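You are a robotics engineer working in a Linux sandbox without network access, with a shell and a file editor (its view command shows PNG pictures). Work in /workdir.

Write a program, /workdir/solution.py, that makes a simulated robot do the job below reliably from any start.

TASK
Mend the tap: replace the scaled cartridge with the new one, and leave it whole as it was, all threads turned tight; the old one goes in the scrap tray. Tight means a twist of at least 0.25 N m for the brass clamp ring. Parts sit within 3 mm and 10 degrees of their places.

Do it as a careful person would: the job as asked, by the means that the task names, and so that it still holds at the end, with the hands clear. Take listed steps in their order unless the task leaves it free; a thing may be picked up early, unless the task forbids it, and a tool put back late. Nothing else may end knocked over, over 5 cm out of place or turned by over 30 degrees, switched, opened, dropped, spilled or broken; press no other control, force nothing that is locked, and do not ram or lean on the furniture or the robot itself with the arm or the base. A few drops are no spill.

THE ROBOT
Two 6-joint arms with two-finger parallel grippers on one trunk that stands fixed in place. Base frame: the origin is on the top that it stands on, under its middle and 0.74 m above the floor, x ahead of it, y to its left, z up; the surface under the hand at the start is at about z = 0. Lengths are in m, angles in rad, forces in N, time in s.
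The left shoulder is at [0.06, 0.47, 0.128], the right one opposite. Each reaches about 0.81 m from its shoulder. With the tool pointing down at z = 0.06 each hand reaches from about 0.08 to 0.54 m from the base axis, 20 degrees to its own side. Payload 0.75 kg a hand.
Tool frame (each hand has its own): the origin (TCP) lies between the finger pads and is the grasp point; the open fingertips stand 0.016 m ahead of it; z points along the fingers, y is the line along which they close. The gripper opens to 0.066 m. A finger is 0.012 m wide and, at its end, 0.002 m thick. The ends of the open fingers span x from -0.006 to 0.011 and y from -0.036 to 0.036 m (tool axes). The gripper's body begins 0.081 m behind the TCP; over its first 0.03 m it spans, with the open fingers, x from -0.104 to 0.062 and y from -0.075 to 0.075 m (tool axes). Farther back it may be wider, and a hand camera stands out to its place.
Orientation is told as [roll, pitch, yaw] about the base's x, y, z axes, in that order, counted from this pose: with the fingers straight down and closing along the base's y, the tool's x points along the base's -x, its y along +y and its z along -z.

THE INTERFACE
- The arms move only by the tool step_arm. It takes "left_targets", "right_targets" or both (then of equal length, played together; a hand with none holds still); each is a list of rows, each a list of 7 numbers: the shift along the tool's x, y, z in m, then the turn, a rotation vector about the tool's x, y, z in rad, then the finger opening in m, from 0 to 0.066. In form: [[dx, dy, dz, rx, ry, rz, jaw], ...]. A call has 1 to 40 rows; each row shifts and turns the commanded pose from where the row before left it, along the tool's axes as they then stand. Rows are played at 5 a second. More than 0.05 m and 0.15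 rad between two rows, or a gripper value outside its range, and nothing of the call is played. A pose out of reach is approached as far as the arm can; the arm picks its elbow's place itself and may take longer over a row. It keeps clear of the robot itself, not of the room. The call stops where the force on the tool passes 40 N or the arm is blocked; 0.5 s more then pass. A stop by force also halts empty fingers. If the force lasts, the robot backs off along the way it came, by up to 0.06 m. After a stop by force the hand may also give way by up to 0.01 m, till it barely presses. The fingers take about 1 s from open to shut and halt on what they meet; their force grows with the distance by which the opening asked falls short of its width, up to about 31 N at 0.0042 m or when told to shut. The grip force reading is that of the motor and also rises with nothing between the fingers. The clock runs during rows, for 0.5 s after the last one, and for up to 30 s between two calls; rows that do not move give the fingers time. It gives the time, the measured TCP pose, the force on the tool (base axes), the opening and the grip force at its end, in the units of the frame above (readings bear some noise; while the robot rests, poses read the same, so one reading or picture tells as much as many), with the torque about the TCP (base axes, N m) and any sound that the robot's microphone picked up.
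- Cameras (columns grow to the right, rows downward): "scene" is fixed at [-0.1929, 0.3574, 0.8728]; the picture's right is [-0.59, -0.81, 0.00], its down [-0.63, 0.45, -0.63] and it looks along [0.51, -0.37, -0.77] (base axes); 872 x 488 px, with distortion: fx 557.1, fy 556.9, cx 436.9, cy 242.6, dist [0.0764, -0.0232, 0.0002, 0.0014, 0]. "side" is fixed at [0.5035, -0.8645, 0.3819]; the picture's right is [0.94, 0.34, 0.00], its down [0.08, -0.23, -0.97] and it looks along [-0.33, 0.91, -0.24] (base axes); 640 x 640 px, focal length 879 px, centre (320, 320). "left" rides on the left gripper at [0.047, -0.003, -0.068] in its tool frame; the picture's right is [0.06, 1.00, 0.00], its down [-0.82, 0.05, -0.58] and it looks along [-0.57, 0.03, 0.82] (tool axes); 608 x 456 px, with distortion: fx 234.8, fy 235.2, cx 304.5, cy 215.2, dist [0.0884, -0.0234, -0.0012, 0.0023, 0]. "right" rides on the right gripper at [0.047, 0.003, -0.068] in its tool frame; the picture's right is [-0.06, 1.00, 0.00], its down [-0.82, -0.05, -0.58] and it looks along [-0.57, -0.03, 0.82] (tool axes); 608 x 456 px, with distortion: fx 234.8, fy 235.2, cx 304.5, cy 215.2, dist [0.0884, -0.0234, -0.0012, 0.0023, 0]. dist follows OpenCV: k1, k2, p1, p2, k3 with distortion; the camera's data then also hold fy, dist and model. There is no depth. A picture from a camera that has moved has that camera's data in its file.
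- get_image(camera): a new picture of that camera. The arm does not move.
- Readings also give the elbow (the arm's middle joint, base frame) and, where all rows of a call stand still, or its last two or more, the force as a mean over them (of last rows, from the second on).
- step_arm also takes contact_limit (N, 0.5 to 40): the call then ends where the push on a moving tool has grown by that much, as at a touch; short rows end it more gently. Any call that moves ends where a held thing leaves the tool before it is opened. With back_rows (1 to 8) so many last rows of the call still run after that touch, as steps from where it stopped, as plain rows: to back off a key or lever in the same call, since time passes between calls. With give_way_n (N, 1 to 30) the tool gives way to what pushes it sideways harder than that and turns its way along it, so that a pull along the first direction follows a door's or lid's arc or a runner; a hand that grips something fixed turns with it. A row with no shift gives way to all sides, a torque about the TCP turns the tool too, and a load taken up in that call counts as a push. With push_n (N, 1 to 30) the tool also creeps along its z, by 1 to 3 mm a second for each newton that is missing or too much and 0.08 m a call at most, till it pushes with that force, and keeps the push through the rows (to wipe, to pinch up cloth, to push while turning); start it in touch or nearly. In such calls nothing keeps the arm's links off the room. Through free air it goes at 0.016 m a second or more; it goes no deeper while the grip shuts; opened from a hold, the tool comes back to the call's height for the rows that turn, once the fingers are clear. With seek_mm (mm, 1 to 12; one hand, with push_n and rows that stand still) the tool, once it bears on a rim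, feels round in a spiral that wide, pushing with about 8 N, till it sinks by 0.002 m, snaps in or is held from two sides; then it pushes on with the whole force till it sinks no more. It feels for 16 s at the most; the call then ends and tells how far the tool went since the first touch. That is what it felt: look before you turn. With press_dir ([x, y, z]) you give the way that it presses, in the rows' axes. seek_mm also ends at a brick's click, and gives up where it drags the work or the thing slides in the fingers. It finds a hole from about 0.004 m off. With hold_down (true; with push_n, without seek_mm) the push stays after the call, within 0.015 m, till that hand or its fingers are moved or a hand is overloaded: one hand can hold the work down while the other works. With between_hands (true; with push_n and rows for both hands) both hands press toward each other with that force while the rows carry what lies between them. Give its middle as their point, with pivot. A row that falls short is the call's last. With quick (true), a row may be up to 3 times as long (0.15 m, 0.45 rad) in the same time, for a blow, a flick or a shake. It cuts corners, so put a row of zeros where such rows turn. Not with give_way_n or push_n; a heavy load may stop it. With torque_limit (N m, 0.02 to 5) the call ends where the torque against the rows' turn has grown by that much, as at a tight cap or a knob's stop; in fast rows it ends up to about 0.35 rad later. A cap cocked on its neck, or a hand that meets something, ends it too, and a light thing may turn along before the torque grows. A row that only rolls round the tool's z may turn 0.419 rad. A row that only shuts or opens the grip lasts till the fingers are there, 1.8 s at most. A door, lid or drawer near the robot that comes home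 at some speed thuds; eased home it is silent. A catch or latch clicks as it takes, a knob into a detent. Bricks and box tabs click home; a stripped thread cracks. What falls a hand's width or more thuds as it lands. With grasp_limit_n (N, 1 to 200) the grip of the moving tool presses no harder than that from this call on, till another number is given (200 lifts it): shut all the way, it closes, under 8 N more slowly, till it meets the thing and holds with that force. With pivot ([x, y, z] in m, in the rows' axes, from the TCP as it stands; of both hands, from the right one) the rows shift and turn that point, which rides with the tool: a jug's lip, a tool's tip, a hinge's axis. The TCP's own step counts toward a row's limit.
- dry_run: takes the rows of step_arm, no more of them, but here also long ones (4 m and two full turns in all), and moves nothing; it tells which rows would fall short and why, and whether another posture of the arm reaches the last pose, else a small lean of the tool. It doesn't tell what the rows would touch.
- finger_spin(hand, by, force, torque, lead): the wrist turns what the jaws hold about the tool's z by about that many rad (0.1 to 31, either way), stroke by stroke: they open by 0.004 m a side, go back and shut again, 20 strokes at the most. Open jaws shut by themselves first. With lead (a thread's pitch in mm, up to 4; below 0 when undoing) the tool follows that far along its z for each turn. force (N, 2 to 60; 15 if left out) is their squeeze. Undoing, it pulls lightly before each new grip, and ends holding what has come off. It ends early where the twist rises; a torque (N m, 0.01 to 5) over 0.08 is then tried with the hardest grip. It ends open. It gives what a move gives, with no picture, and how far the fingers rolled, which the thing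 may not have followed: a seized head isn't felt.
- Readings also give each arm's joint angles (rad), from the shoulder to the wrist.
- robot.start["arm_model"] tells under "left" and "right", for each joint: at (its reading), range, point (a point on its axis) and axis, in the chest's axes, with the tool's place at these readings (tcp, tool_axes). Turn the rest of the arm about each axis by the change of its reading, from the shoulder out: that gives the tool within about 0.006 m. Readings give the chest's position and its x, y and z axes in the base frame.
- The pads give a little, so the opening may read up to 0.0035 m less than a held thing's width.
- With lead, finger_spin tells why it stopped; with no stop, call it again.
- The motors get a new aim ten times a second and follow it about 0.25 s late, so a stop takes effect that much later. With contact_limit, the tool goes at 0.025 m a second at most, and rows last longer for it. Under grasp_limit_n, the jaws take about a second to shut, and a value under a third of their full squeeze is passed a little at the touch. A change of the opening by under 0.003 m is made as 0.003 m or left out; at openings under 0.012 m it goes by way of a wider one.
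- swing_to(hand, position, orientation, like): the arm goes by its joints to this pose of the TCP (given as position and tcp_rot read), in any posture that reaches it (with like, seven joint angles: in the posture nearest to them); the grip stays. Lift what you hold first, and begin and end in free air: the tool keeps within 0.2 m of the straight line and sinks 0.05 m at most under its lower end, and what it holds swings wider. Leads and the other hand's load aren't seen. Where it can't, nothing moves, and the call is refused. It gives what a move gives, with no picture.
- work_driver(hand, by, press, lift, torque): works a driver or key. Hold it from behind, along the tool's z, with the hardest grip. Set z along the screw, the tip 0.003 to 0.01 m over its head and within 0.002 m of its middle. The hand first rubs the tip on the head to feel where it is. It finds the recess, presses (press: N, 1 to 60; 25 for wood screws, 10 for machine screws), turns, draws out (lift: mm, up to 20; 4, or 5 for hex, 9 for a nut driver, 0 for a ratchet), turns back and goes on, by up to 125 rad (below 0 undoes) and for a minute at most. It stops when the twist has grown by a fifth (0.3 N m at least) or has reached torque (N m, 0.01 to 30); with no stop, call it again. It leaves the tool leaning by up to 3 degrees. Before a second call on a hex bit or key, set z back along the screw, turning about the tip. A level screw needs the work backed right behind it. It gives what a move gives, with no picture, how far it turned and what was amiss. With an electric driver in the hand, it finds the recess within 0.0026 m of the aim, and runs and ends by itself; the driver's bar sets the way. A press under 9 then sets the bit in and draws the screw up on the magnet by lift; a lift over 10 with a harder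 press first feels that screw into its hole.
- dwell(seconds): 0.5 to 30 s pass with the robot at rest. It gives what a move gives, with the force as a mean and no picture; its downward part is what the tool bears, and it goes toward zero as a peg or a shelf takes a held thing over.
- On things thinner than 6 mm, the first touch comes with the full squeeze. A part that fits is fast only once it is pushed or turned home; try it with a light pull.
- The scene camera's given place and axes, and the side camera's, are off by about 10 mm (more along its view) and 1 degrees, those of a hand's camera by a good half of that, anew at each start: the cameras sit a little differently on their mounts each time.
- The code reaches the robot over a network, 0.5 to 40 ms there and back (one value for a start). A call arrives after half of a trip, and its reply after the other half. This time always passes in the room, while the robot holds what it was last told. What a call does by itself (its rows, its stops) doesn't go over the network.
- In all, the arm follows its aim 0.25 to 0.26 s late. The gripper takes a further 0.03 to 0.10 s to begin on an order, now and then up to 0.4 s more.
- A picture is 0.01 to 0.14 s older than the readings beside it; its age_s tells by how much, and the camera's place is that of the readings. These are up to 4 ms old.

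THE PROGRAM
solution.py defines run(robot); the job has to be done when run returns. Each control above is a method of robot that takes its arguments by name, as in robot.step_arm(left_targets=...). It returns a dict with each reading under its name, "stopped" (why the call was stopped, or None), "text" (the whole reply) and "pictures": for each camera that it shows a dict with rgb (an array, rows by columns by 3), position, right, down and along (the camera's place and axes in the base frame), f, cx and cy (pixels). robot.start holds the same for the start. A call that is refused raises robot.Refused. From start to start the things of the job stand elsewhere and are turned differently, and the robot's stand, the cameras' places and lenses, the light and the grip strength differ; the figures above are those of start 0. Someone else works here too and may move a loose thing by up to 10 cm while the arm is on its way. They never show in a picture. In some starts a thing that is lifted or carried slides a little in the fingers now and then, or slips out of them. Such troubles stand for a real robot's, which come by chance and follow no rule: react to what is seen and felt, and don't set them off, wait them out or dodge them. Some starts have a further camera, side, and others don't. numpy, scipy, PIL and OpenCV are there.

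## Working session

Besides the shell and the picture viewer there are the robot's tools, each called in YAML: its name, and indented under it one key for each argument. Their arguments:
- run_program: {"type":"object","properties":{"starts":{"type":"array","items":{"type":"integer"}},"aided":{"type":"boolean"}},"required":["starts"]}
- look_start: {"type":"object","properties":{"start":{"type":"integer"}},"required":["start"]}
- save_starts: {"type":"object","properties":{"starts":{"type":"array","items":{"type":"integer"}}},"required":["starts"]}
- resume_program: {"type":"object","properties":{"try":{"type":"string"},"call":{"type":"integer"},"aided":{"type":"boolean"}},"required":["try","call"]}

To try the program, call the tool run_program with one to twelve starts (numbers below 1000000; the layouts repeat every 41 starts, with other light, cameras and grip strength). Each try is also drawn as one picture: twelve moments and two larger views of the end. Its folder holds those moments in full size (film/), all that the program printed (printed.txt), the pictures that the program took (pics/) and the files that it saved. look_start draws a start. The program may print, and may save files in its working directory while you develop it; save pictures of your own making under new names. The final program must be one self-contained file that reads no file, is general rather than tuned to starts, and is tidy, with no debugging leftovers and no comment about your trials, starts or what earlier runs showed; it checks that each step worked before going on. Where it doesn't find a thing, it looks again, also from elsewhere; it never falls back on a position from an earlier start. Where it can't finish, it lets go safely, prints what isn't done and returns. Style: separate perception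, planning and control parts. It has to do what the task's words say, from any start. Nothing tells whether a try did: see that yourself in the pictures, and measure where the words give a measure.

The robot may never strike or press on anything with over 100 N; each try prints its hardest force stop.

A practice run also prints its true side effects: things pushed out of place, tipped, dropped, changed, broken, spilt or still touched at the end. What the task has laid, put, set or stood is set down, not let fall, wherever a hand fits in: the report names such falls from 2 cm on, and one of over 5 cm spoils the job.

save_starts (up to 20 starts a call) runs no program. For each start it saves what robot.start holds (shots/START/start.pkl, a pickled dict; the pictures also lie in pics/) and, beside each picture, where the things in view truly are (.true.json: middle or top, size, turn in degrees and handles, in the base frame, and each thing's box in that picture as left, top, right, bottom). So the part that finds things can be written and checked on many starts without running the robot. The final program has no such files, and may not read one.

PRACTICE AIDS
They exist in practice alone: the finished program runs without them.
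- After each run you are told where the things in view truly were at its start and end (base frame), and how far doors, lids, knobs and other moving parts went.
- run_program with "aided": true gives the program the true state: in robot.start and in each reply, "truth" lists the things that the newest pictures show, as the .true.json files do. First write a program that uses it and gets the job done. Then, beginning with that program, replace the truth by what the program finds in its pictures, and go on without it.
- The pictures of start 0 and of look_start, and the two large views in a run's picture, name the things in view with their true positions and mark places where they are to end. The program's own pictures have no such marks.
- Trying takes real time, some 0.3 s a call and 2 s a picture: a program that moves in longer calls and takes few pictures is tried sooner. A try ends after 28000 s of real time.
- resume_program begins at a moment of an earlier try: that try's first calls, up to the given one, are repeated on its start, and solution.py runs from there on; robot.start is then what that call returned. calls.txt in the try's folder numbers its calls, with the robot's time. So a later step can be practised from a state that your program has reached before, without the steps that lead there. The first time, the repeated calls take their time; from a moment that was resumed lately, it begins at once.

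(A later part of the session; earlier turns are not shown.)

```bash
cd /workdir && wc -l src/* dev/*.py && cat src/1*
```

```text
   206 src/1_geometry.py
   250 src/2_shapes.py
   454 src/3_perception.py
   270 src/4_planning.py
   572 src/5_control.py
    39 src/6_task.py
    27 dev/a1.py
    17 dev/a10.py
    14 dev/a2.py
    78 dev/a3.py
    53 dev/a4.py
    25 dev/a5.py
    42 dev/a6.py
    19 dev/a7.py
     6 dev/a8.py
    18 dev/a9.py
    21 dev/b1.py
    13 dev/b2.py
    16 dev/brief.py
    17 dev/c1.py
    32 dev/c10.py
    16 dev/c11.py
     6 dev/c2.py
     6 dev/c3.py
    43 dev/c4.py
     8 dev/c5.py
    39 dev/c6.py
    18 dev/c7.py
    15 dev/c8.py
    33 dev/c9.py
    11 dev/calls.py
    16 dev/cam.py
    29 dev/d1.py
    16 dev/d2.py
    31 dev/d3.py
    24 dev/dbg.py
    63 dev/devlib.py
    28 dev/e1.py
    27 dev/e2.py
    18 dev/e3.py
    28 dev/e4.py
    16 dev/e5.py
    25 dev/e6.py
    49 dev/e7.py
    28 dev/e8.py
    23 dev/e9.py
    39 dev/f1.py
    68 dev/f2.py
    70 dev/f3.py
    36 dev/f4.py
    40 dev/f5.py
    28 dev/g1.py
    12 dev/g2.py
     9 dev/g3.py
     9 dev/g4.py
    20 dev/h1.py
    19 dev/i1.py
     4 dev/i2.py
    23 dev/kin.py
    26 dev/lay.py
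     6 dev/mk.py
    16 dev/off.py
   100 dev/p0.py
    18 dev/plot.py
     8 dev/sheet.py
     8 dev/sub.py
    19 dev/tile.py
    90 dev/trace.py
    18 dev/view.py
    75 dev/xlib.py
  3566 total
"""Mend a mixer tap: swap its scaled cartridge for the new one and put it together again.

The file has five parts: geometry, the shapes of the things, perception, planning and control.
The job at the end strings them together. Poses are 4 x 4 matrices in the base frame.
"""
from collections import namedtuple
from contextlib import suppress
from copy import copy
from functools import cache
from itertools import product

import cv2
import numpy as np
from scipy.spatial import ConvexHull, KDTree
from scipy.spatial.transform import Rotation

MM = 0.001
DEG = np.pi / 180
X, Y, Z = np.eye(3)


class Trouble(Exception):
    """A step did not come off."""


# ---------------------------------------------------------------------------------------------
# Geometry
# ---------------------------------------------------------------------------------------------

def rotation(vector):
    return cv2.Rodrigues(np.asarray(vector, float))[0]


def rotation_vector(matrix):
    return Rotation.from_matrix(matrix).as_rotvec()


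def frame(position=(0, 0, 0), axes=np.eye(3)):
    pose = np.eye(4)
    pose[:3, :3], pose[:3, 3] = axes, position
    return pose


def frame_of_axes(position, axes):
    """The pose with these roughly orthogonal x, y and z axes."""
    u, _, v = np.linalg.svd(np.transpose(axes))
    return frame(position, u @ v)


def inverse(pose):
    return frame(-pose[:3, :3].T @ pose[:3, 3], pose[:3, :3].T)


def transform(pose, points):
    return points @ pose[:3, :3].T + pose[:3, 3]


def motion(twist):
    """The pose for a shift and a rotation vector, given as six numbers."""
    return frame(twist[:3], rotation(twist[3:]))


def twist_of(pose):
    return np.r_[pose[:3, 3], rotation_vector(pose[:3, :3])]


def turn(vector, point=(0, 0, 0)):
    """The rotation about an axis through a point."""
    axes = rotation(vector)
    return frame(point - axes @ point, axes)


def raised(pose, height):
    return frame(height * Z) @ pose


def between(start, end, share):
    swing = rotation_vector(start[:3, :3].T @ end[:3, :3])
    return frame(start[:3, 3] + share * (end[:3, 3] - start[:3, 3]),
                 start[:3, :3] @ rotation(share * swing))


def upright(position, yaw=0.0):
    return frame(position, rotation(yaw * Z))


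def yaw_of(pose):
    return np.arctan2(pose[1, 0] - pose[0, 1], pose[0, 0] + pose[1, 1])


def lean_of(pose):
    """The angle between the pose's z axis and straight up."""
    return np.arccos(np.clip(pose[2, 2], -1, 1))


def wrapped(angle):
    return (angle + np.pi) % (2 * np.pi) - np.pi


def dot(first, second):
    return np.einsum('...i,...i', first, second)


def norm(vectors):
    return np.sqrt(dot(vectors, vectors))


def unit(vectors):
    return vectors / np.maximum(norm(vectors), 1e-12)[..., None]


def jacobian(function, size):
    """The value of a function at zero and its derivative there."""
    value = function(np.zeros(size))
    return value, np.stack([(function(step) - value) / 1e-6 for step in np.eye(size) * 1e-6], -1)


# The table as a grid of cells.
CELL = 4 * MM
CORNER = np.array([-0.2, -0.8])
GRID = np.dstack(np.meshgrid(CORNER[0] + CELL * np.arange(250), CORNER[1] + CELL * np.arange(400), 0, indexing='ij')).squeeze()


def cells_of(points):
    return tuple(np.clip(np.int32((points[..., axis] - CORNER[axis]) / CELL + 0.5), 0, GRID.shape[axis] - 1)
                 for axis in (0, 1))


def widened(grid, distance):
    size = 2 * round(distance / CELL) + 1
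    return cv2.dilate(np.float32(grid), cv2.getStructuringElement(cv2.MORPH_ELLIPSE, (size, size)))


def footprint(points):
    """The cells under the hull of some points."""
    cells = np.zeros(GRID.shape[:2], np.uint8)
    return cv2.fillConvexPoly(cells, cv2.convexHull(np.column_stack(cells_of(points)[::-1])), 1) > 0


def depth_in(region):
    """For each cell, how far it lies inside the region."""
    return CELL * cv2.distanceTransform(np.uint8(region), cv2.DIST_L2, 5)


HAND_DOWN = frame(axes=np.diag([-1.0, 1.0, -1.0]))


class Kinematics:
    """A waist, two links in a vertical plane and a wrist whose three axes meet."""

    def __init__(self, model, chest):
        self.used = [i for i, axis in enumerate(model['axis']) if norm(axis) > 0.5]
        self.points = transform(chest, np.array(model['point'])[self.used])
        self.axes = unit(np.array(model['axis'])[self.used] @ chest[:3, :3].T)
        self.limits = np.array(model['range'])[self.used]
        self.tool = chest @ frame_of_axes(model['tcp'], model['tool_axes'])
        self.rest = np.array(model['at'])[self.used]
        straight = np.r_[self.rest[:3], 0, 0, 0]
        self.tool, self.points, self.axes = self.chain(straight)
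        self.rest = straight
        self.shoulder = self.points[1]
        self.wrist_in_tool = transform(inverse(self.tool), self.points[4])
        self.links = norm(self.points[[2, 4]] - self.points[[1, 2]])
        across = unit(np.cross(Z, self.points[4] - self.shoulder))
        self.senses = np.sign([self.axes[0] @ Z, -self.axes[1] @ across, -self.axes[2] @ across])
        self.rest_angles = self._arm_angles(self.points[4])
        self.wrist_frame = frame_of_axes(
            (0, 0, 0), [self.axes[3], self.axes[4], np.cross(self.axes[3], self.axes[4])])[:3, :3]
        self.roll_sense = np.sign(self.axes[3] @ self.axes[5])

    def chain(self, joints):
        """The tool's pose, and a point and the direction of each joint's axis."""
        pose, points, axes = np.eye(4), [], []
        for point, axis, angle in zip(self.points, self.axes, joints - self.rest):
            points.append(transform(pose, point))
            axes.append(pose[:3, :3] @ axis)
            pose = pose @ turn(axis * angle, point)
        return pose @ self.tool, np.array(points), np.array(axes)

    def forward(self, joints):
        return self.chain(joints)[0]

    def levers(self, joints):
        """How the tool's position changes with each joint, one row a joint."""
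        pose, points, axes = self.chain(joints)
        return np.cross(axes, pose[:3, 3] - points)

    def _arm_angles(self, wrist):
        offset = wrist - self.shoulder
        upper, fore = self.links
        span = min(norm(offset), upper + fore)
        at_shoulder = np.arccos(np.clip((upper**2 + span**2 - fore**2) / (2 * upper * span), -1, 1))
        at_elbow = np.arccos(np.clip((upper**2 + fore**2 - span**2) / (2 * upper * fore), -1, 1))
        rise = np.arctan2(offset[2], norm(offset[:2]))
        return self.senses * [np.arctan2(offset[1], offset[0]), rise + at_shoulder, at_elbow]

    def inverse(self, pose):
        """Joint angles for the pose with the elbow up; beyond reach, the elbow is straight."""
        arm = self.rest[:3] + self._arm_angles(transform(pose, self.wrist_in_tool)) - self.rest_angles
        arm[0] = wrapped(arm[0])
        carried = np.eye(3)
        for axis, angle in zip(self.axes, arm - self.rest[:3]):
            carried = carried @ rotation(axis * angle)
        m = self.wrist_frame.T @ carried.T @ pose[:3, :3] @ self.tool[:3, :3].T @ self.wrist_frame
        return np.r_[arm, np.arctan2(m[1, 0], -m[2, 0]), np.arccos(np.clip(m[0, 0], -1, 1)),
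                     self.roll_sense * np.arctan2(m[0, 1], m[0, 2])]
```

```bash
cd /workdir && cat src/2*
```

```text
# ---------------------------------------------------------------------------------------------
# Shapes: each thing is a few convex solids whose edges can be looked for in a picture
# ---------------------------------------------------------------------------------------------

# How a solid's colour differs from its surroundings, in red, green and blue.
ANY = np.zeros(3)
DARK = -np.ones(3) / np.sqrt(3)
BLUE = np.array([-1.0, 0.0, 1.0]) / np.sqrt(2)
BRASS = np.array([1.0, 1.0, -2.0]) / np.sqrt(6)
RED = np.array([2.0, -1.0, -1.0]) / np.sqrt(6)

# How far a thing may be from where it is believed to be.
CLOSE, NEARBY, FAR, ANYWHERE = 0.02, 0.14, 0.3, 2.0

Outline = namedtuple('Outline', 'points normals tints depths')


class Solid:
    """A convex solid. One that is not traced only hides what lies behind it."""

    def __init__(self, vertices, tint=ANY, creases=False, traced=True):
        self.vertices, self.tint, self.creases, self.traced = np.array(vertices, float), tint, creases, traced
        hull = ConvexHull(self.vertices)
        self.triangles = self.vertices[hull.simplices]
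        self.planes = np.unique(hull.equations.round(7), axis=0)
        face, corner = np.nonzero(hull.neighbors > np.arange(len(hull.neighbors))[:, None])
        faces = hull.equations[np.c_[face, hull.neighbors[face, corner]]]
        ends = self.triangles[face[:, None], (corner[:, None] + [1, 2]) % 3]
        bend = dot(faces[:, 0, :3], faces[:, 1, :3])
        real = bend < 1 - 1e-7
        self.faces, self.ends, self.sharp = faces[real], ends[real], creases & (bend[real] < 0.92)
        self.depth = np.sort(np.ptp(self.vertices, axis=0))[1] / 2

    def outline(self, eye):
        """Evenly spread points on the silhouette and the creases, as seen from the eye."""
        facing = self.faces[..., :3] @ eye + self.faces[..., 3] > 0
        rim = facing[:, 0] != facing[:, 1]
        edges = np.flatnonzero(rim | (facing[:, 0] & self.sharp))
        rays = unit(self.ends[edges] - eye)
        run = np.r_[0, np.cumsum(norm(rays[:, 0] - rays[:, 1]))]
        count = int(np.clip(run[-1] / 0.02, 10, 130))
        place = np.interp((np.arange(count) + 0.5) / count * run[-1], run, np.arange(len(run)))
        edge = edges[place.astype(int)]
        start, step = self.ends[edge, 0], self.ends[edge, 1] - self.ends[edge, 0]
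        points = start + step * (place % 1)[:, None]
        normals = unit(np.cross(step, points - eye))
        normals *= np.sign(np.sum(normals * (points - self.vertices.mean(0)), 1))[:, None]
        return Outline(points, normals, np.outer(rim[edge], self.tint), np.full(count, self.depth))

    def hides(self, points, eye):
        near = points + 1.5 * MM * unit(eye - points)
        here = near @ self.planes[:, :3].T + self.planes[:, 3] - 0.3 * MM
        there = self.planes[:, :3] @ eye + self.planes[:, 3] - 0.3 * MM
        crossing = here / np.where(here == there, 1e-9, here - there)
        enter = np.where(here > 0, np.where(there > 0, 2, crossing), 0).max(1)
        leave = np.where((here <= 0) & (there > 0), crossing, 1).min(1)
        return enter < leave


def outline_of(shape, eye):
    """The edge points of a list of solids that the eye can see."""
    pieces = {index: solid.outline(eye) for index, solid in enumerate(shape) if solid.traced}
    owners = np.repeat(list(pieces), [len(piece.points) for piece in pieces.values()])
    outline = Outline(*map(np.concatenate, zip(*pieces.values())))
    hidden = np.any([solid.hides(outline.points, eye) & (owners != index) for index, solid in enumerate(shape)], 0)
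    return Outline(*(field[~hidden] for field in outline))


def turned(profile, centre=(0, 0), **style):
    """A solid of revolution; the profile lists radius and height in mm."""
    angles = np.arange(40) * np.pi / 20
    return Solid([(MM * (centre[0] + r * np.cos(a)), MM * (centre[1] + r * np.sin(a)), MM * z)
                  for r, z in profile for a in angles], **style)


def disc(radius, height, **style):
    return turned([(radius, height - 0.1), (radius, height)], **style)


def block(xs, ys, zs, **style):
    """A box; the bounds are in mm."""
    return Solid(MM * np.array(list(product(xs, ys, zs))), **style)


def placed(shape, pose, traced=True):
    return [Solid(transform(pose, solid.vertices), solid.tint, solid.creases, solid.traced and traced)
            for solid in shape]


def skin_of(shape, spacing=6 * MM):
    """Points all over the surface of a list of solids."""
    points = []
    for triangle in np.vstack([solid.triangles for solid in shape]):
        count = int(norm(triangle - triangle[[1, 2, 0]]).max() / spacing) + 1
        a, b = np.triu_indices(count + 1)
        points.append(np.c_[a, b - a, count - b] / count @ triangle)
    points = np.vstack(points)
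    spread = np.unique(np.round(points / spacing), axis=0, return_index=True)[1]
    return np.vstack([points[spread], *(solid.vertices for solid in shape)])


class Thing:
    """A thing that lies flat on the table, and where it is believed to be.

    Its first solid is its main body. Its doubt is how far off it may be; 0 once seen from close by.
    """
    rests = [np.eye(4)]                           # the ways in which it can lie on the table
    leeway = (10, 10, 1), (0.3, 0.3, 15)          # how far it may be from one of them, in mm and degrees

    def __init__(self, name, shape, tint, bulk=None):
        self.name, self.shape, self.tint, self.bulk = name, shape, tint, bulk or shape
        self.skin = skin_of(self.bulk)
        self.middle = (shape[0].vertices.min(0) + shape[0].vertices.max(0)) / 2
        self.radius = shape[0].vertices[:, 1].max()
        self.pose, self.doubt = None, ANYWHERE

    @property
    def centre(self):
        return transform(self.pose, self.middle)


class Part(Thing):
    """A part of the tap, with a round body; its frame lies in the middle of its underside.

    Given in mm are its seat's height, how far above that it starts to slide on and is well on,
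    and the heights at which the fingers pinch it on the table and on the tap. The forces, in N,
    are the most that it takes to slide it on and to pull it off. The tilts, in degrees, are those
    in which it can lie; the first is best.
    """
    leeway = (8, 8, 5), (7, 7, 15)

    def __init__(self, name, shape, tint, seat, slide, holds, forces, tilts, handle=()):
        super().__init__(name, shape, tint)
        self.seat, self.handle = frame(seat * MM * Z), handle
        self.entry, self.well_on = np.multiply(slide, MM)
        self.table_hold, self.tap_hold = np.multiply(holds, MM)
        self.drag, self.pull = forces
        self.rests = [self.resting(turn(np.multiply(tilt, DEG))) for tilt in tilts]

    def resting(self, attitude):
        """The pose in this attitude on the table, with its middle over the origin."""
        return frame(-np.r_[transform(attitude, self.middle)[:2], transform(attitude, self.skin)[:, 2].min()]) @ attitude


# The tap's frame lies on the table under its axis; the slot is at +x and the spout at -y.
PLATE = block((-80, 80), (-75, 75), (4, 12), tint=DARK)
TAP_BODY = [turned([(30.5, 12), (30.5, 98)], traced=False), block((-20, 20), (-118, 0), (38, 73), traced=False)]
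NECK = [turned([(22.5, 98), (22.5, 110)], creases=True), disc(18, 110.1)]

DOTS = [disc(2.5, 24.5, centre=(-6, 0), tint=RED), disc(2.5, 24.5, centre=(6, 0), tint=BLUE)]
DOT_SPACING = 12 * MM
LEVER = [turned([(21, 0), (21, 20), (18.3, 23.1)], creases=True), *DOTS,
         Solid(MM * np.array([(side * x, y, z) for x, z in ((8.5, 15), (10.5, 17), (10.5, 22.5), (8.5, 24.5))
                              for side in (-1, 1) for y in (-100, -19)]))]
# Where the handle can be pinched: a frame whose y axis goes through it, and its width that way.
HANDLE = [(frame(MM * np.array([0, -48, 20]), rotation(quarter * np.pi / 2 * Y)) @ turn(np.pi / 2 * Z), width * MM)
          for quarter, width in enumerate((21, 9.5, 21, 9.5))]
DOME = [turned([(28.8, 0)] + [(16.8 + 12 * np.cos(a), 28 + 10 * np.sin(a)) for a in np.arange(0, 91, 15) * DEG]),
        disc(28.8, 29), disc(14.4, 38.1), disc(26, 0)]
RING = [turned([(25, 0), (25, 24)], creases=True), disc(11.7, 24.1), disc(21, 0)]
BOARD = [block((-60, 60), (-60, 60), (0, 8), tint=BRASS)]
TRAY = [block((-75, 75), (-60, 60), (0, 35), tint=RED)]
TRAY_FLOOR = 4 * MM
TRAY_SHELL = [block((-75, 75), (-60, 60), (0, 4)),
              *(block((side * 71, side * 75), (-60, 60), (0, 35)) for side in (-1, 1)),
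              *(block((-75, 75), (side * 56, side * 60), (0, 35)) for side in (-1, 1))]


def cartridge(tint):
    """Body, collar, square stem and the lug that goes into the tap's slot."""
    return [turned([(17.5, 0), (17.5, 37.8)], tint=tint, creases=True),
            turned([(11.5, 37.8), (11.5, 49)], creases=True),
            block((-4.25, 4.25), (-4.25, 4.25), (49, 67.8), tint=BRASS, creases=True),
            block((17, 20.5), (-4, 4), (19, 36), tint=tint, creases=True)]


DOTS_ON_TAP = 162.5 * MM * Z
WHOLE_TAP = [PLATE, *TAP_BODY, turned([(30, 98), (30, 136)], traced=False),
             turned([(22, 136), (22, 162)], traced=False),
             block((-15, 15), (-102, 0), (151, 162), traced=False), *placed(DOTS, frame(138 * MM * Z))]

# One finger's silhouette in the tool frame, counted from its gripping face: a point far up the
# back, the two corners of the tip, and a point far up the face.
FINGER = MM * np.array([[15.6, 17.3, -19.6], [8.9, 0.2, 16.1], [-1.0, -0.2, 14.9], [-25.1, 6.6, -49.8]])
OPEN = 66 * MM
PINCH = MM * np.array([2, 0, 8])                  # where the pads hold best


@cache
def hand_skin(opening):
    """Points on the fingers, the gripper's body, the camera and the wrist, in the tool frame."""
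    fingers = [Solid(MM * np.array([(x, side * (opening / MM / 2 + y), z)
                                    for xs, ys, z in (((-4, 10), (0, 3), 16), ((-15, 17), (0, 18), -20),
                                                      ((-30, 28), (0, 32), -55), ((-30, 28), (0, 32), -81))
                                    for x in xs for y in ys])) for side in (-1, 1)]
    body = Solid(MM * np.array([(x, side * y, z) for x, y in ((-104, 30), (-40, 75), (40, 75), (62, 30))
                                for side in (-1, 1) for z in (-81, -140)]))
    camera, wrist = block((35, 62), (-22, 22), (-81, -62)), block((-40, 40), (-40, 40), (-240, -140))
    return np.vstack([skin_of(fingers, 7 * MM), skin_of([body, camera, wrist], 14 * MM)])


class Bench:
    """The things of the job and what is known of them."""

    def __init__(self):
        self.tap = Thing('tap', [PLATE, *TAP_BODY, *NECK], DARK)
        self.tray = Thing('scrap tray', TRAY, RED, bulk=TRAY_SHELL)
        self.board = Thing('board', BOARD, BRASS)
        standing, lying, inverted = (0, 0, 0), (90, 0, 0), (180, 0, 0)
        self.lever = Part('lever', LEVER, ANY, 138, (14, 7), (12, 12), (4, 24),
                          [(10.5, 0, 0), (0, 90, 0), (0, -90, 0), inverted], HANDLE)
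        self.dome = Part('dome', DOME, ANY, 98, (27, 7), (16, 16), (4, 24), [standing, lying, inverted])
        self.ring = Part('clamp ring', RING, BRASS, 101, (12, 7), (13, 13), (4, 8), [standing, lying, inverted])
        self.old, self.new = (Part(name, cartridge(tint), tint, 84, (26, 18), (22, 37), (20, 28), [standing, lying])
                              for name, tint in (('scaled cartridge', ANY), ('new cartridge', BLUE)))
        self.parts = [self.new, self.old, self.ring, self.dome, self.lever]
        self.things = [self.tap, self.tray, self.board, *self.parts]
        self.riders = []                          # the parts that sit squarely on the tap
        self.clear = np.zeros(GRID.shape[:2], bool)   # the cells of the table that hold nothing unknown
        self.shoulders = []
        self.snags = []                           # the tool's poses at which a grip went wrong

    def seat(self, part):
        return self.tap.pose @ part.seat

    def put_whole_tap(self, pose):
        self.tap.pose, self.tap.doubt = pose, 0
        self.riders = [self.old, self.ring, self.dome, self.lever]
        for part in self.riders:
            part.pose, part.doubt = self.seat(part), 0

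    def move(self, thing, pose):
        for part in self.riders if thing is self.tap else []:
            part.pose = pose @ inverse(thing.pose) @ part.pose
        thing.pose = pose

    def floor(self):
        """For each cell, the height at which a part would lie there."""
        heights = np.zeros(GRID.shape[:2])
        for thing, solid in ((self.board, BOARD[0]), (self.tray, TRAY_SHELL[0]), (self.tap, PLATE)):
            if thing.pose is not None:
                heights[footprint(transform(thing.pose, solid.vertices))] = solid.vertices[:, 2].max()
        return heights

    def tap_shape(self):
        """The tap with the parts on it."""
        return self.tap.shape + [solid for part in self.riders
                                 for solid in placed(part.shape, inverse(self.tap.pose) @ part.pose)]
```

```bash
cd /workdir && cat src/3*
```

```text
# ---------------------------------------------------------------------------------------------
# Perception
# ---------------------------------------------------------------------------------------------

Fit = namedtuple('Fit', 'pose score count information')
Prior = namedtuple('Prior', 'pivot spread')   # standard deviations of a twist in the pivot's frame


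def prior(pivot, shifts, turns):
    """A prior with its shifts given in mm and its turns in degrees."""
    return Prior(pivot, np.r_[np.multiply(shifts, MM), np.multiply(turns, DEG)])


def sample(image, pixels):
    """The image's values at an array of pixels that has two or three dimensions."""
    grid = np.float32(pixels).reshape(len(pixels), -1, 2)
    values = cv2.remap(image, grid, None, cv2.INTER_LINEAR, borderMode=cv2.BORDER_REPLICATE)
    return values.reshape(pixels.shape[:-1] + image.shape[2:])


def finger_points(opening, side):
    return (FINGER + opening / 2 * Y) * [1, side, 1]


class Picture:
    """A hand camera's picture, in colours that make the table a neutral 1."""

    def __init__(self, data, pose, table_colour):
        self.pose = pose
        self.focal = np.array([data['f'], data.get('fy', data['f'])])
        self.centre = np.array([data['cx'], data['cy']])
        self.lens = np.array(data.get('dist', np.zeros(5)), float)
        self.colours = cv2.GaussianBlur(np.float32(data['rgb']) / np.float32(table_colour), (0, 0), 0.6)
        self.free = np.zeros(self.colours.shape[:2], np.uint8)
        self.free[3:-3, 3:-3] = 1

    @property
    def eye(self):
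        return self.pose[:3, 3]

    def project(self, points):
        x, y, z = np.moveaxis(transform(inverse(self.pose), points), -1, 0)
        z = np.maximum(z, 0.3 * np.hypot(x, y) + 1e-6)
        x, y = x / z, y / z
        r = np.minimum(x * x + y * y, 3.2)
        k1, k2, p1, p2, k3 = self.lens
        gain = 1 + r * (k1 + r * (k2 + r * k3))
        return self.centre + self.focal * np.stack([x * gain + 2 * p1 * x * y + p2 * (r + 2 * x * x),
                                                    y * gain + 2 * p2 * x * y + p1 * (r + 2 * y * y)], -1)

    def on_level(self, pixels, height):
        """Where the rays through these pixels meet a level plane."""
        matrix = np.array([[self.focal[0], 0, self.centre[0]], [0, self.focal[1], self.centre[1]], [0, 0, 1]])
        plane = cv2.undistortPointsIter(np.reshape(np.float64(pixels), (-1, 1, 2)), matrix, self.lens,
                                        None, None, (3, 30, 1e-9))[:, 0]
        rays = np.c_[plane, np.ones(len(plane))] @ self.pose[:3, :3].T
        return self.eye + rays * ((height - self.eye[2]) / np.minimum(rays[:, 2], -1e-3))[:, None]

    def shows(self, pixels):
        return sample(self.free, pixels) > 0

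    def _blank(self, polygon, margin, filled=True):
        polygon = np.int32(np.round(polygon))
        cv2.polylines(self.free, [polygon], True, 0, 2 * margin + 1)
        if filled:
            cv2.fillPoly(self.free, [polygon], 0)

    def blank_fingers(self, tool, opening):
        for side in (-1, 1):
            back, tip, toe, face = self.project(transform(tool, finger_points(opening, side)))
            base = tip + 0.7 * (back - tip) + (0, -12 if opening < 0.03 else 0)
            self._blank([tip + 9 * (back - tip), tip, toe, toe + 4 * (face - toe),
                         self.centre + (side * 2000, 2000)], 3)
            if opening < 0.05:
                self._blank([base, base + (side * 600, 0), base + (side * 600, 600)], 3)

    def without(self, shape, pose, margin=3):
        """The same picture with a shape blanked out; of flat solids on the table, only the rims."""
        picture = copy(self)
        picture.free = self.free.copy()
        for solid in shape:
            points = transform(pose, solid.vertices)
            picture._blank(cv2.convexHull(np.float32(self.project(points)))[:, 0], margin, points[:, 2].max() > 15 * MM)
        return picture

    def without_others(self, things, sought):
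        picture = self
        for thing in things:
            if thing is not sought and thing.pose is not None:
                picture = picture.without(thing.bulk, thing.pose)
        return picture

    def contrast(self, inner, outer, tints):
        """How well the step in colour between two pixels fits an edge with this tint."""
        step = sample(self.colours, inner) - sample(self.colours, outer)
        return np.where(tints.any(-1), dot(step, np.float32(tints)), 0.7 * norm(step))

    def edges_near(self, pixels, normals, tints, reach):
        """The offset of the best edge along each normal, and its contrast."""
        offsets = np.arange(-reach - 0.5, reach + 0.6, 0.5)
        line = pixels[:, None] + normals[:, None] * offsets[:, None]
        along, half = (normals[:, ::-1] * [1, -1])[:, None], 0.8 * normals[:, None]
        strength = np.mean([self.contrast(line + k * along - half, line + k * along + half, tints[:, None])
                            for k in (-1, 0, 1)], 0)
        before, here, after = strength[:, :-2], strength[:, 1:-1], strength[:, 2:]
        peaks = np.where((here >= before) & (here > after), here, 0)
        best = np.arange(len(pixels)), np.argmax(np.sqrt(peaks.clip(0)) * (1 - 0.6 * (offsets[1:-1] / reach)**2), 1)
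        shift = 0.25 * (before - after) / np.minimum(before - 2 * here + after, -1e-9)
        return offsets[1:-1][best[1]] + shift[best].clip(-0.5, 0.5), peaks[best]


class Matcher:
    """Fits a shape to pictures, starting from a guess of its pose."""

    def __init__(self, pictures, shape, guess, belief, tracer=outline_of):
        self.pictures, self.shape, self.guess, self.belief, self.tracer = pictures, shape, guess, belief, tracer
        self.in_pivot = inverse(belief.pivot) @ guess

    def pose(self, twist):
        return self.belief.pivot @ motion(twist) @ self.in_pivot

    def outlines(self, twist):
        """For each picture, the outline in the pivot's frame."""
        for picture in self.pictures:
            outline = self.tracer(self.shape, transform(inverse(self.pose(twist)), picture.eye))
            yield picture, outline._replace(points=transform(self.in_pivot, outline.points),
                                            normals=outline.normals @ self.in_pivot[:3, :3].T)

    def pixels(self, picture, points, twist):
        return picture.project(transform(self.belief.pivot @ motion(twist), points))

    def doubt(self, twists):
        return 0.004 * np.sum((twists / self.belief.spread)**2, -1)

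    def scores(self, around, steps, band):
        """How well each step from a twist fits, judged across a band along the edges."""
        total, count, expected = 0, 0, 0
        for picture, outline in self.outlines(around):
            every = slice(None, None, max(1, len(outline.points) // 60))
            across = outline.normals * np.minimum(band, outline.depths)[:, None]
            points = np.array([outline.points - across, outline.points + across])[:, every]
            pixels, slopes = jacobian(lambda step: self.pixels(picture, points, around + step), 6)
            inner, outer = [(np.float32(steps) @ np.float32(slope.reshape(-1, 6).T)).reshape(len(steps), -1, 2)
                            + np.float32(start) for start, slope in zip(pixels, slopes)]
            shown = picture.shows(inner) & picture.shows(outer)
            total += np.sum(shown * np.tanh(4 * picture.contrast(inner, outer, outline.tints[every])), 1)
            count += shown.sum(1)
            expected += points.shape[1]
        return total / (count + 0.25 * expected + 1) - self.doubt(around + steps)

    def promise(self):
        """A quick, rough score."""
        steps = np.random.default_rng(0).normal(size=(200, 6)) * self.belief.spread
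        return self.scores(np.zeros(6), steps, 5 * MM).max()

    def search(self, widest, keep):
        """Promising twists, found by sampling ever closer round the best so far."""
        random = np.random.default_rng(0)
        points = np.vstack([outline.points for _, outline in self.outlines(np.zeros(6))])
        effect = np.r_[1, 1, 1, [np.sqrt(np.mean(norm(np.cross(axis, points))**2)) for axis in np.eye(3)]]
        finest = 1.2 * min(norm(p.eye - self.guess[:3, 3]) / p.focal[0] for p in self.pictures)
        spread, twists = self.belief.spread, np.zeros((1, 6))
        band = np.clip(0.6 * np.max(spread * effect), finest, widest)
        while True:
            count = int(np.clip(6 * np.prod(1 + 1.5 * spread * effect / band), 100, 12000 // len(twists)))
            steps = np.r_[np.zeros((1, 6)), random.normal(size=(count, 6))] * spread
            scores = np.concatenate([self.scores(around, steps, band) for around in twists])
            tried = (twists[:, None] + steps).reshape(-1, 6)[np.argsort(-scores)[:300]]
            twists = tried[:0]
            while len(tried) and len(twists) < keep:
                twists = np.r_[twists, tried[:1]]
                tried = tried[norm((tried - tried[0]) * effect) > band]
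            if band <= finest:
                return twists
            spread = np.minimum(self.belief.spread, 0.7 * band / effect)
            band = max(band / 2, finest)

    def refine(self, twist):
        """Pulls the outline onto the nearest edges."""
        stiffness = np.diag(self.belief.spread**-2.0)
        for reach in (4, 3, 2, 2):
            matches = []
            for picture, outline in self.outlines(twist):
                pixels = self.pixels(picture, outline.points, twist)
                normals = unit(self.pixels(picture, outline.points + 0.1 * MM * outline.normals, twist) - pixels)
                shown = picture.shows(pixels)
                if shown.any():
                    points, pixels, normals = outline.points[shown], pixels[shown], normals[shown]
                    offsets, strength = picture.edges_near(pixels, normals, outline.tints[shown], reach)
                    matches.append((picture, points, pixels + offsets[:, None] * normals, normals, strength))
            if not matches:
                return Fit(self.guess, 0.0, 0, 0 * stiffness)
            trust = np.tanh(np.concatenate([match[4] for match in matches]) / 0.12)
            for scale in (0.6 * reach, 0.4 * reach, 0.3 * reach):
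                misses, slopes = jacobian(lambda step: np.concatenate([
                    np.sum((self.pixels(picture, points, twist + step) - targets) * normals, 1)
                    for picture, points, targets, normals, _ in matches]), 6)
                weights = trust / (1 + (misses / scale)**2)**2
                information = slopes.T @ (slopes * weights[:, None])
                twist = twist - np.linalg.solve(information + stiffness,
                                                slopes.T @ (weights * misses) + stiffness @ twist)
        score = np.sum(trust * np.exp(-(misses / 0.9)**2)) / (len(trust) + 5)
        return Fit(self.pose(twist), score - self.doubt(twist), len(trust), information)

    def fit(self, widest=6 * MM, keep=4):
        """The best fit; its score runs from about 0 to 1."""
        return best_of(map(self.refine, self.search(widest, keep)))


def best_of(fits):
    return max(fits, key=lambda fit: fit.score, default=Fit(np.eye(4), 0.0, 0, np.zeros((6, 6))))


def refit(pictures, shape, pose, pivot, shifts, turns, widest=4 * MM):
    """The best fit near a pose; the leeway is in mm and degrees, in the pivot's frame."""
    return Matcher(pictures, shape, pose, prior(pivot, shifts, turns)).fit(widest, keep=3)


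def finger_outline(opening, eye):
    points, normals = [], []
    for side in (-1, 1):
        corners = finger_points(opening, side)
        for start, end, shares in ((1, 0, np.linspace(0.08, 1, 22)), (1, 2, np.linspace(0.25, 0.75, 6)),
                                   (2, 3, np.linspace(0.05, 1, 26))):
            step = corners[end] - corners[start]
            points.append(corners[start] + np.outer(shares, step))
            normal = unit(np.cross(step, points[-1] - eye))
            normals.append(normal * np.sign(normal @ (corners[start] - corners.mean(0)))[:, None])
    count = sum(map(len, points))
    return Outline(np.vstack(points), np.vstack(normals), np.tile(DARK, (count, 1)), np.full(count, 5 * MM))


def find_mount(shots, nominal, table_colour):
    """The camera's true pose in the tool frame, from the open fingers' silhouette."""
    backlit = dict(shots[0], rgb=np.percentile([shot['rgb'] for shot in shots], 70, axis=0))
    fit = Matcher([Picture(backlit, nominal, table_colour)], OPEN, np.eye(4),
                  prior(nominal, (6, 6, 6), (0.5, 0.5, 0.5)), finger_outline).fit(3 * MM, keep=6)
    return inverse(fit.pose) @ nominal, fit.score


def find_table_colour(shots):
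    """The commonest light, greyish colour in the part of the pictures beyond the fingertips."""
    pixels = np.float32([shot['rgb'][:len(shot['rgb']) // 3:3, ::3] for shot in shots]).reshape(-1, 3)
    pixels = pixels[(pixels.min(1) > 60) & (pixels.max(1) < 252)]
    hues = np.log(pixels[:, [0, 2]] / pixels[:, [1]])
    centre = np.median(hues, 0)
    for reach in (0.15, 0.1, 0.06, 0.04):
        alike = norm(hues - centre) < reach
        centre = np.median(hues[alike], 0) if alike.any() else centre
    return np.median(pixels[alike] if alike.any() else pixels, 0)


def spots(picture, tint, count=25):
    """The pixels and strengths of small spots of a colour."""
    channel = picture.colours @ np.float32(tint)
    blobs = np.max([cv2.GaussianBlur(channel, (0, 0), size) - cv2.GaussianBlur(channel, (0, 0), 2.2 * size)
                    for size in (1.4, 2.8)], 0)
    rows, columns = np.nonzero((blobs == cv2.dilate(blobs, np.ones((7, 7)))) & (blobs > 0.012) & (picture.free > 0))
    best = np.argsort(-blobs[rows, columns])[:count]
    return np.c_[columns, rows][best], blobs[rows, columns][best]


def dot_pairs(picture, height, count=3):
    """Level poses at which the lever's red and blue dot may lie, the likeliest first."""
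    (reds, red_strength), (blues, blue_strength) = spots(picture, RED), spots(picture, BLUE)
    if not len(reds) or not len(blues):
        return []
    reds, blues = picture.on_level(reds, height)[:, None], picture.on_level(blues, height)[None]
    merit = np.minimum.outer(red_strength, blue_strength) * np.exp(-((norm(reds - blues) - DOT_SPACING) / (4 * MM))**2)
    best = np.unravel_index(np.argsort(-merit, axis=None)[:count], merit.shape)
    return [upright(middle, np.arctan2(span[1], span[0]))
            for middle, span, value in zip((reds + blues)[best] / 2, (blues - reds)[best], merit[best]) if value > 0.008]


def sight_tap(picture):
    """The whole tap in a picture whose pose may be off by some degrees."""
    return best_of(Matcher([picture], WHOLE_TAP, dots @ frame(-DOTS_ON_TAP), prior(dots, (4, 4, 6), (3, 3, 6))).fit(8 * MM)
                   for dots in dot_pairs(picture, DOTS_ON_TAP[2]))


Sighting = namedtuple('Sighting', 'joints tap_in_camera weight')


def sighting(joints, picture, fit):
    """A fit of the whole tap as a measurement of the pose of its dots in the camera's frame."""
    dots = inverse(picture.pose) @ fit.pose @ frame(DOTS_ON_TAP)
    scatter = np.linalg.inv(3 * fit.information + np.eye(6)) + np.diag(np.repeat([0.3 * MM, 0.08 * DEG], 3)**2)
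    return Sighting(joints, dots, np.linalg.cholesky(np.linalg.inv(scatter)).T)


def calibrate(kinematics, mount, sightings, tap):
    """The joints' offsets, the camera's mount and the tap's pose that explain the sightings."""
    spread = np.r_[np.multiply((1.5, 0.4, 0.4, 3, 3, 3, 0.4, 0.4, 0.3), DEG), 0.4 * MM, 0.4 * MM, 0.4 * MM, 1, 1, 1]

    def unpack(state):
        return (state[:6], frame(state[9:12]) @ turn(state[6:9], FINGER[1, 2] * Z) @ mount,
                tap @ upright((*state[12:14], 0), state[14]))

    def misses(state):
        offsets, camera, stand = unpack(state)
        dots = stand @ frame(DOTS_ON_TAP)
        return np.concatenate([
            seen.weight @ twist_of(inverse(kinematics.forward(seen.joints + offsets) @ camera @ seen.tap_in_camera) @ dots)
            for seen in sightings])

    state = np.zeros(len(spread))
    for scale in (1e4, 300, 100, 30, 10, 6, 6):
        miss, slopes = jacobian(lambda step: misses(state + step), len(state))
        errors = np.sum(miss.reshape(-1, 6)**2, 1)
        weights = np.repeat(1 / (1 + errors / scale), 6)
        state -= np.linalg.solve(slopes.T @ (slopes * weights[:, None]) + np.diag(spread**-2),
                                 slopes.T @ (weights * miss) + state / spread**2)
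    return (*unpack(state), np.sum(errors < 25))


def align(kinematics, taps):
    """The waists' offsets at which both arms see the tap in one place, and how far it stays apart."""
    def turned_taps(angles):
        return [turn(arm.axes[0] * angle, arm.points[0]) @ tap for arm, angle, tap in zip(kinematics, angles, taps)]

    def misses(angles):
        first, second = turned_taps(angles)
        return np.r_[twist_of(inverse(first) @ second)[[0, 1, 5]] / (MM, MM, 0.4 * DEG), angles / (1.5 * DEG)]

    miss, slopes = jacobian(misses, 2)
    angles = -np.linalg.lstsq(slopes, miss, rcond=None)[0]
    return angles, turned_taps(angles), norm(misses(angles))


def mosaic(pictures, measure, height=0.0):
    """For each cell at this height, the sum of a measure over the pictures that show it, and their count."""
    total, count, points = 0, 0, GRID + height * Z
    for picture in pictures:
        pixels = picture.project(points)
        shown = picture.shows(pixels) & (norm((points - picture.eye)[..., :2]) < 1.3 * picture.eye[2])
        total, count = total + shown * sample(np.float32(measure(picture)), pixels), count + shown
    return total, count


def smooth(picture):
    grey = cv2.GaussianBlur(np.log(picture.colours.mean(-1) + 0.1), (0, 0), 0.8)
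    return cv2.erode(np.uint8(np.hypot(cv2.Sobel(grey, -1, 1, 0), cv2.Sobel(grey, -1, 0, 1)) < 0.28), None) > 0


def like_table(picture):
    grey = np.maximum(picture.colours.mean(-1), 0.05)
    return smooth(picture) & (grey > 0.45) & (cv2.blur(norm(picture.colours / grey[..., None] - 1), (5, 5)) < 0.11)


def clear_table(pictures, things):
    """The cells that are bare table or are taken up by one of these things."""
    votes, count = mosaic(pictures, like_table)
    clear = (votes >= 1.5) & (votes >= 0.6 * count)
    for thing in things:
        points = transform(thing.pose, thing.skin)
        clear |= widened(footprint(points), 0.012 + 0.25 * points[:, 2].max()) > 0
    _, labels, stats, _ = cv2.connectedComponentsWithStats(np.uint8(depth_in(clear) > 0.015))
    return widened(labels == 1 + np.argmax(stats[1:, cv2.CC_STAT_AREA]), 0.016) > 0


def likely_places(pictures, thing, region, count):
    """Places in the region where the pictures show a patch of the thing's size and colour."""
    def likeness(picture):
        return (picture.colours - 1) @ np.float32(thing.tint) if thing.tint.any() else ~smooth(picture)

    total, views = map(np.float32, mosaic(pictures, likeness, thing.middle[2]))
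    inner, outer = (cv2.GaussianBlur(total, (0, 0), size) / (cv2.GaussianBlur(views, (0, 0), size) + 0.2)
                    for size in np.multiply((0.6, 1.5), thing.radius / CELL))
    patch = inner - outer
    peaks = region & (patch == widened(patch, 0.7 * thing.radius))
    return GRID[peaks][np.argsort(-patch[peaks])[:count]]


def nearest_showing(pictures, point, count=4):
    showing = [picture for picture in pictures if picture.shows(picture.project(point[None]))[0]]
    return sorted(showing, key=lambda picture: norm(picture.eye - point))[:count]


def rummage(pictures, thing, region, floor=np.zeros(GRID.shape[:2]), count=4):
    """The best fit of a thing that may lie in any way anywhere in the region."""
    places = [place + floor[cells_of(place)] * Z for place in likely_places(pictures, thing, region, count)]
    views = [(place, nearest_showing(pictures, place + thing.middle[2] * Z)) for place in places]
    fits = []
    for rest in thing.rests:
        pivot = frame(transform(rest, thing.middle))
        matchers = [Matcher(showing, thing.shape, upright(place, heading) @ rest, prior(frame(place) @ pivot, *thing.leeway))
                    for place, showing in views if len(showing) > 1 for heading in np.arange(0, 360, 30) * DEG]
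        fits += [matcher.fit(keep=2) for matcher in sorted(matchers, key=Matcher.promise)[-max(4, 10 // len(thing.rests)):]]
    return best_of(fits)


def refit_on_axis(pictures, part, seat):
    """A part that may have fallen back onto the tap."""
    guesses = [raised(seat, height) for height in np.arange(0, part.entry + 20 * MM, 8 * MM)]
    return best_of(refit(pictures, part.shape, guess, guess @ frame(part.middle), (3, 3, 4), (5, 5, 8)) for guess in guesses)


def levelled(pose, point, height=0.0):
    """The upright pose at this height that has a point of its axis where the given pose has it."""
    return upright(transform(pose, point) * [1, 1, 0] + height * Z, yaw_of(pose))


def refit_tap(pictures, bench):
    """The tap with the parts on it, close to where it is believed to be."""
    shape = bench.tap_shape()
    top = (max(solid.vertices[:, 2].max() for solid in shape) - 10 * MM) * Z
    guess = levelled(bench.tap.pose, top)
    return refit(pictures, shape, guess, guess @ frame(top), (2.5, 2.5, 1), (0.4, 0.4, 1.5))


def refit_thing(pictures, thing):
    """A thing that lies as believed, though it may have shifted a little."""
    return refit(pictures, thing.shape, thing.pose, frame(thing.centre), (3, 3, 1), (0.7, 0.7, 2))


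def refit_offered(pictures, part):
    """A part that the other hand holds out."""
    return refit(pictures, part.shape, part.pose, frame(part.centre), (3, 3, 3), (2, 2, 2))


def refit_held(picture, part, tool):
    """The part in the fingers, where it was gripped or else where it has slid to."""
    pivot = tool @ frame(PINCH)
    kept = refit([picture], part.shape, part.pose, pivot, (1, 1, 1), (0.5, 1, 1.5), 2 * MM)
    slid = refit([picture], part.shape, part.pose, pivot, (4, 1, 5), (1, 8, 5))
    return slid if slid.score > kept.score + 0.05 else kept


def lug_angle(pictures, part, pose):
    """The turn about its axis that brings the lug onto the blue bump in a cartridge's silhouette."""
    angles = np.arange(0, 360, 4) * DEG
    probes = np.array([[(19.5 * np.cos(a), 19.5 * np.sin(a), z) for z in range(21, 36, 2)] for a in angles]) * MM
    evidence = 0
    for picture in pictures:
        seen = refit([picture], part.shape[:2], pose, pose @ frame(part.middle), (1.5, 1.5, 1), (1, 1, 0.1), 2 * MM).pose
        pixels = picture.project(transform(seen, probes))
        red, _, blue = np.moveaxis(sample(picture.colours, pixels), -1, 0)
        blueness = np.clip(4 * (blue - red) / (blue + red + 1e-6), 0, 1)
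        evidence += np.mean(picture.without(part.shape[:3], seen, 0).shows(pixels) * (blueness - 0.5), 1)
    return angles[np.argmax(sum(np.roll(evidence, shift) for shift in range(-2, 3)))]


def study(pictures, part):
    """The exact pose of a part, from close pictures taken round it."""
    fit = refit(pictures, part.shape, part.pose, part.pose @ frame(part.middle), (4, 4, 4), (5, 5, 4), 5 * MM)
    pose = fit.pose
    if part.tint is BLUE:
        pose = pose @ turn(lug_angle(pictures, part, pose) * Z)
        fit = refit(pictures, part.shape, pose, pose @ frame(part.middle), (1, 1, 1), (1, 1, 6), 2 * MM)
    if lean_of(fit.pose) < 3 * DEG:
        return fit._replace(pose=levelled(fit.pose, part.middle, fit.pose[2, 3]))
    return fit
```

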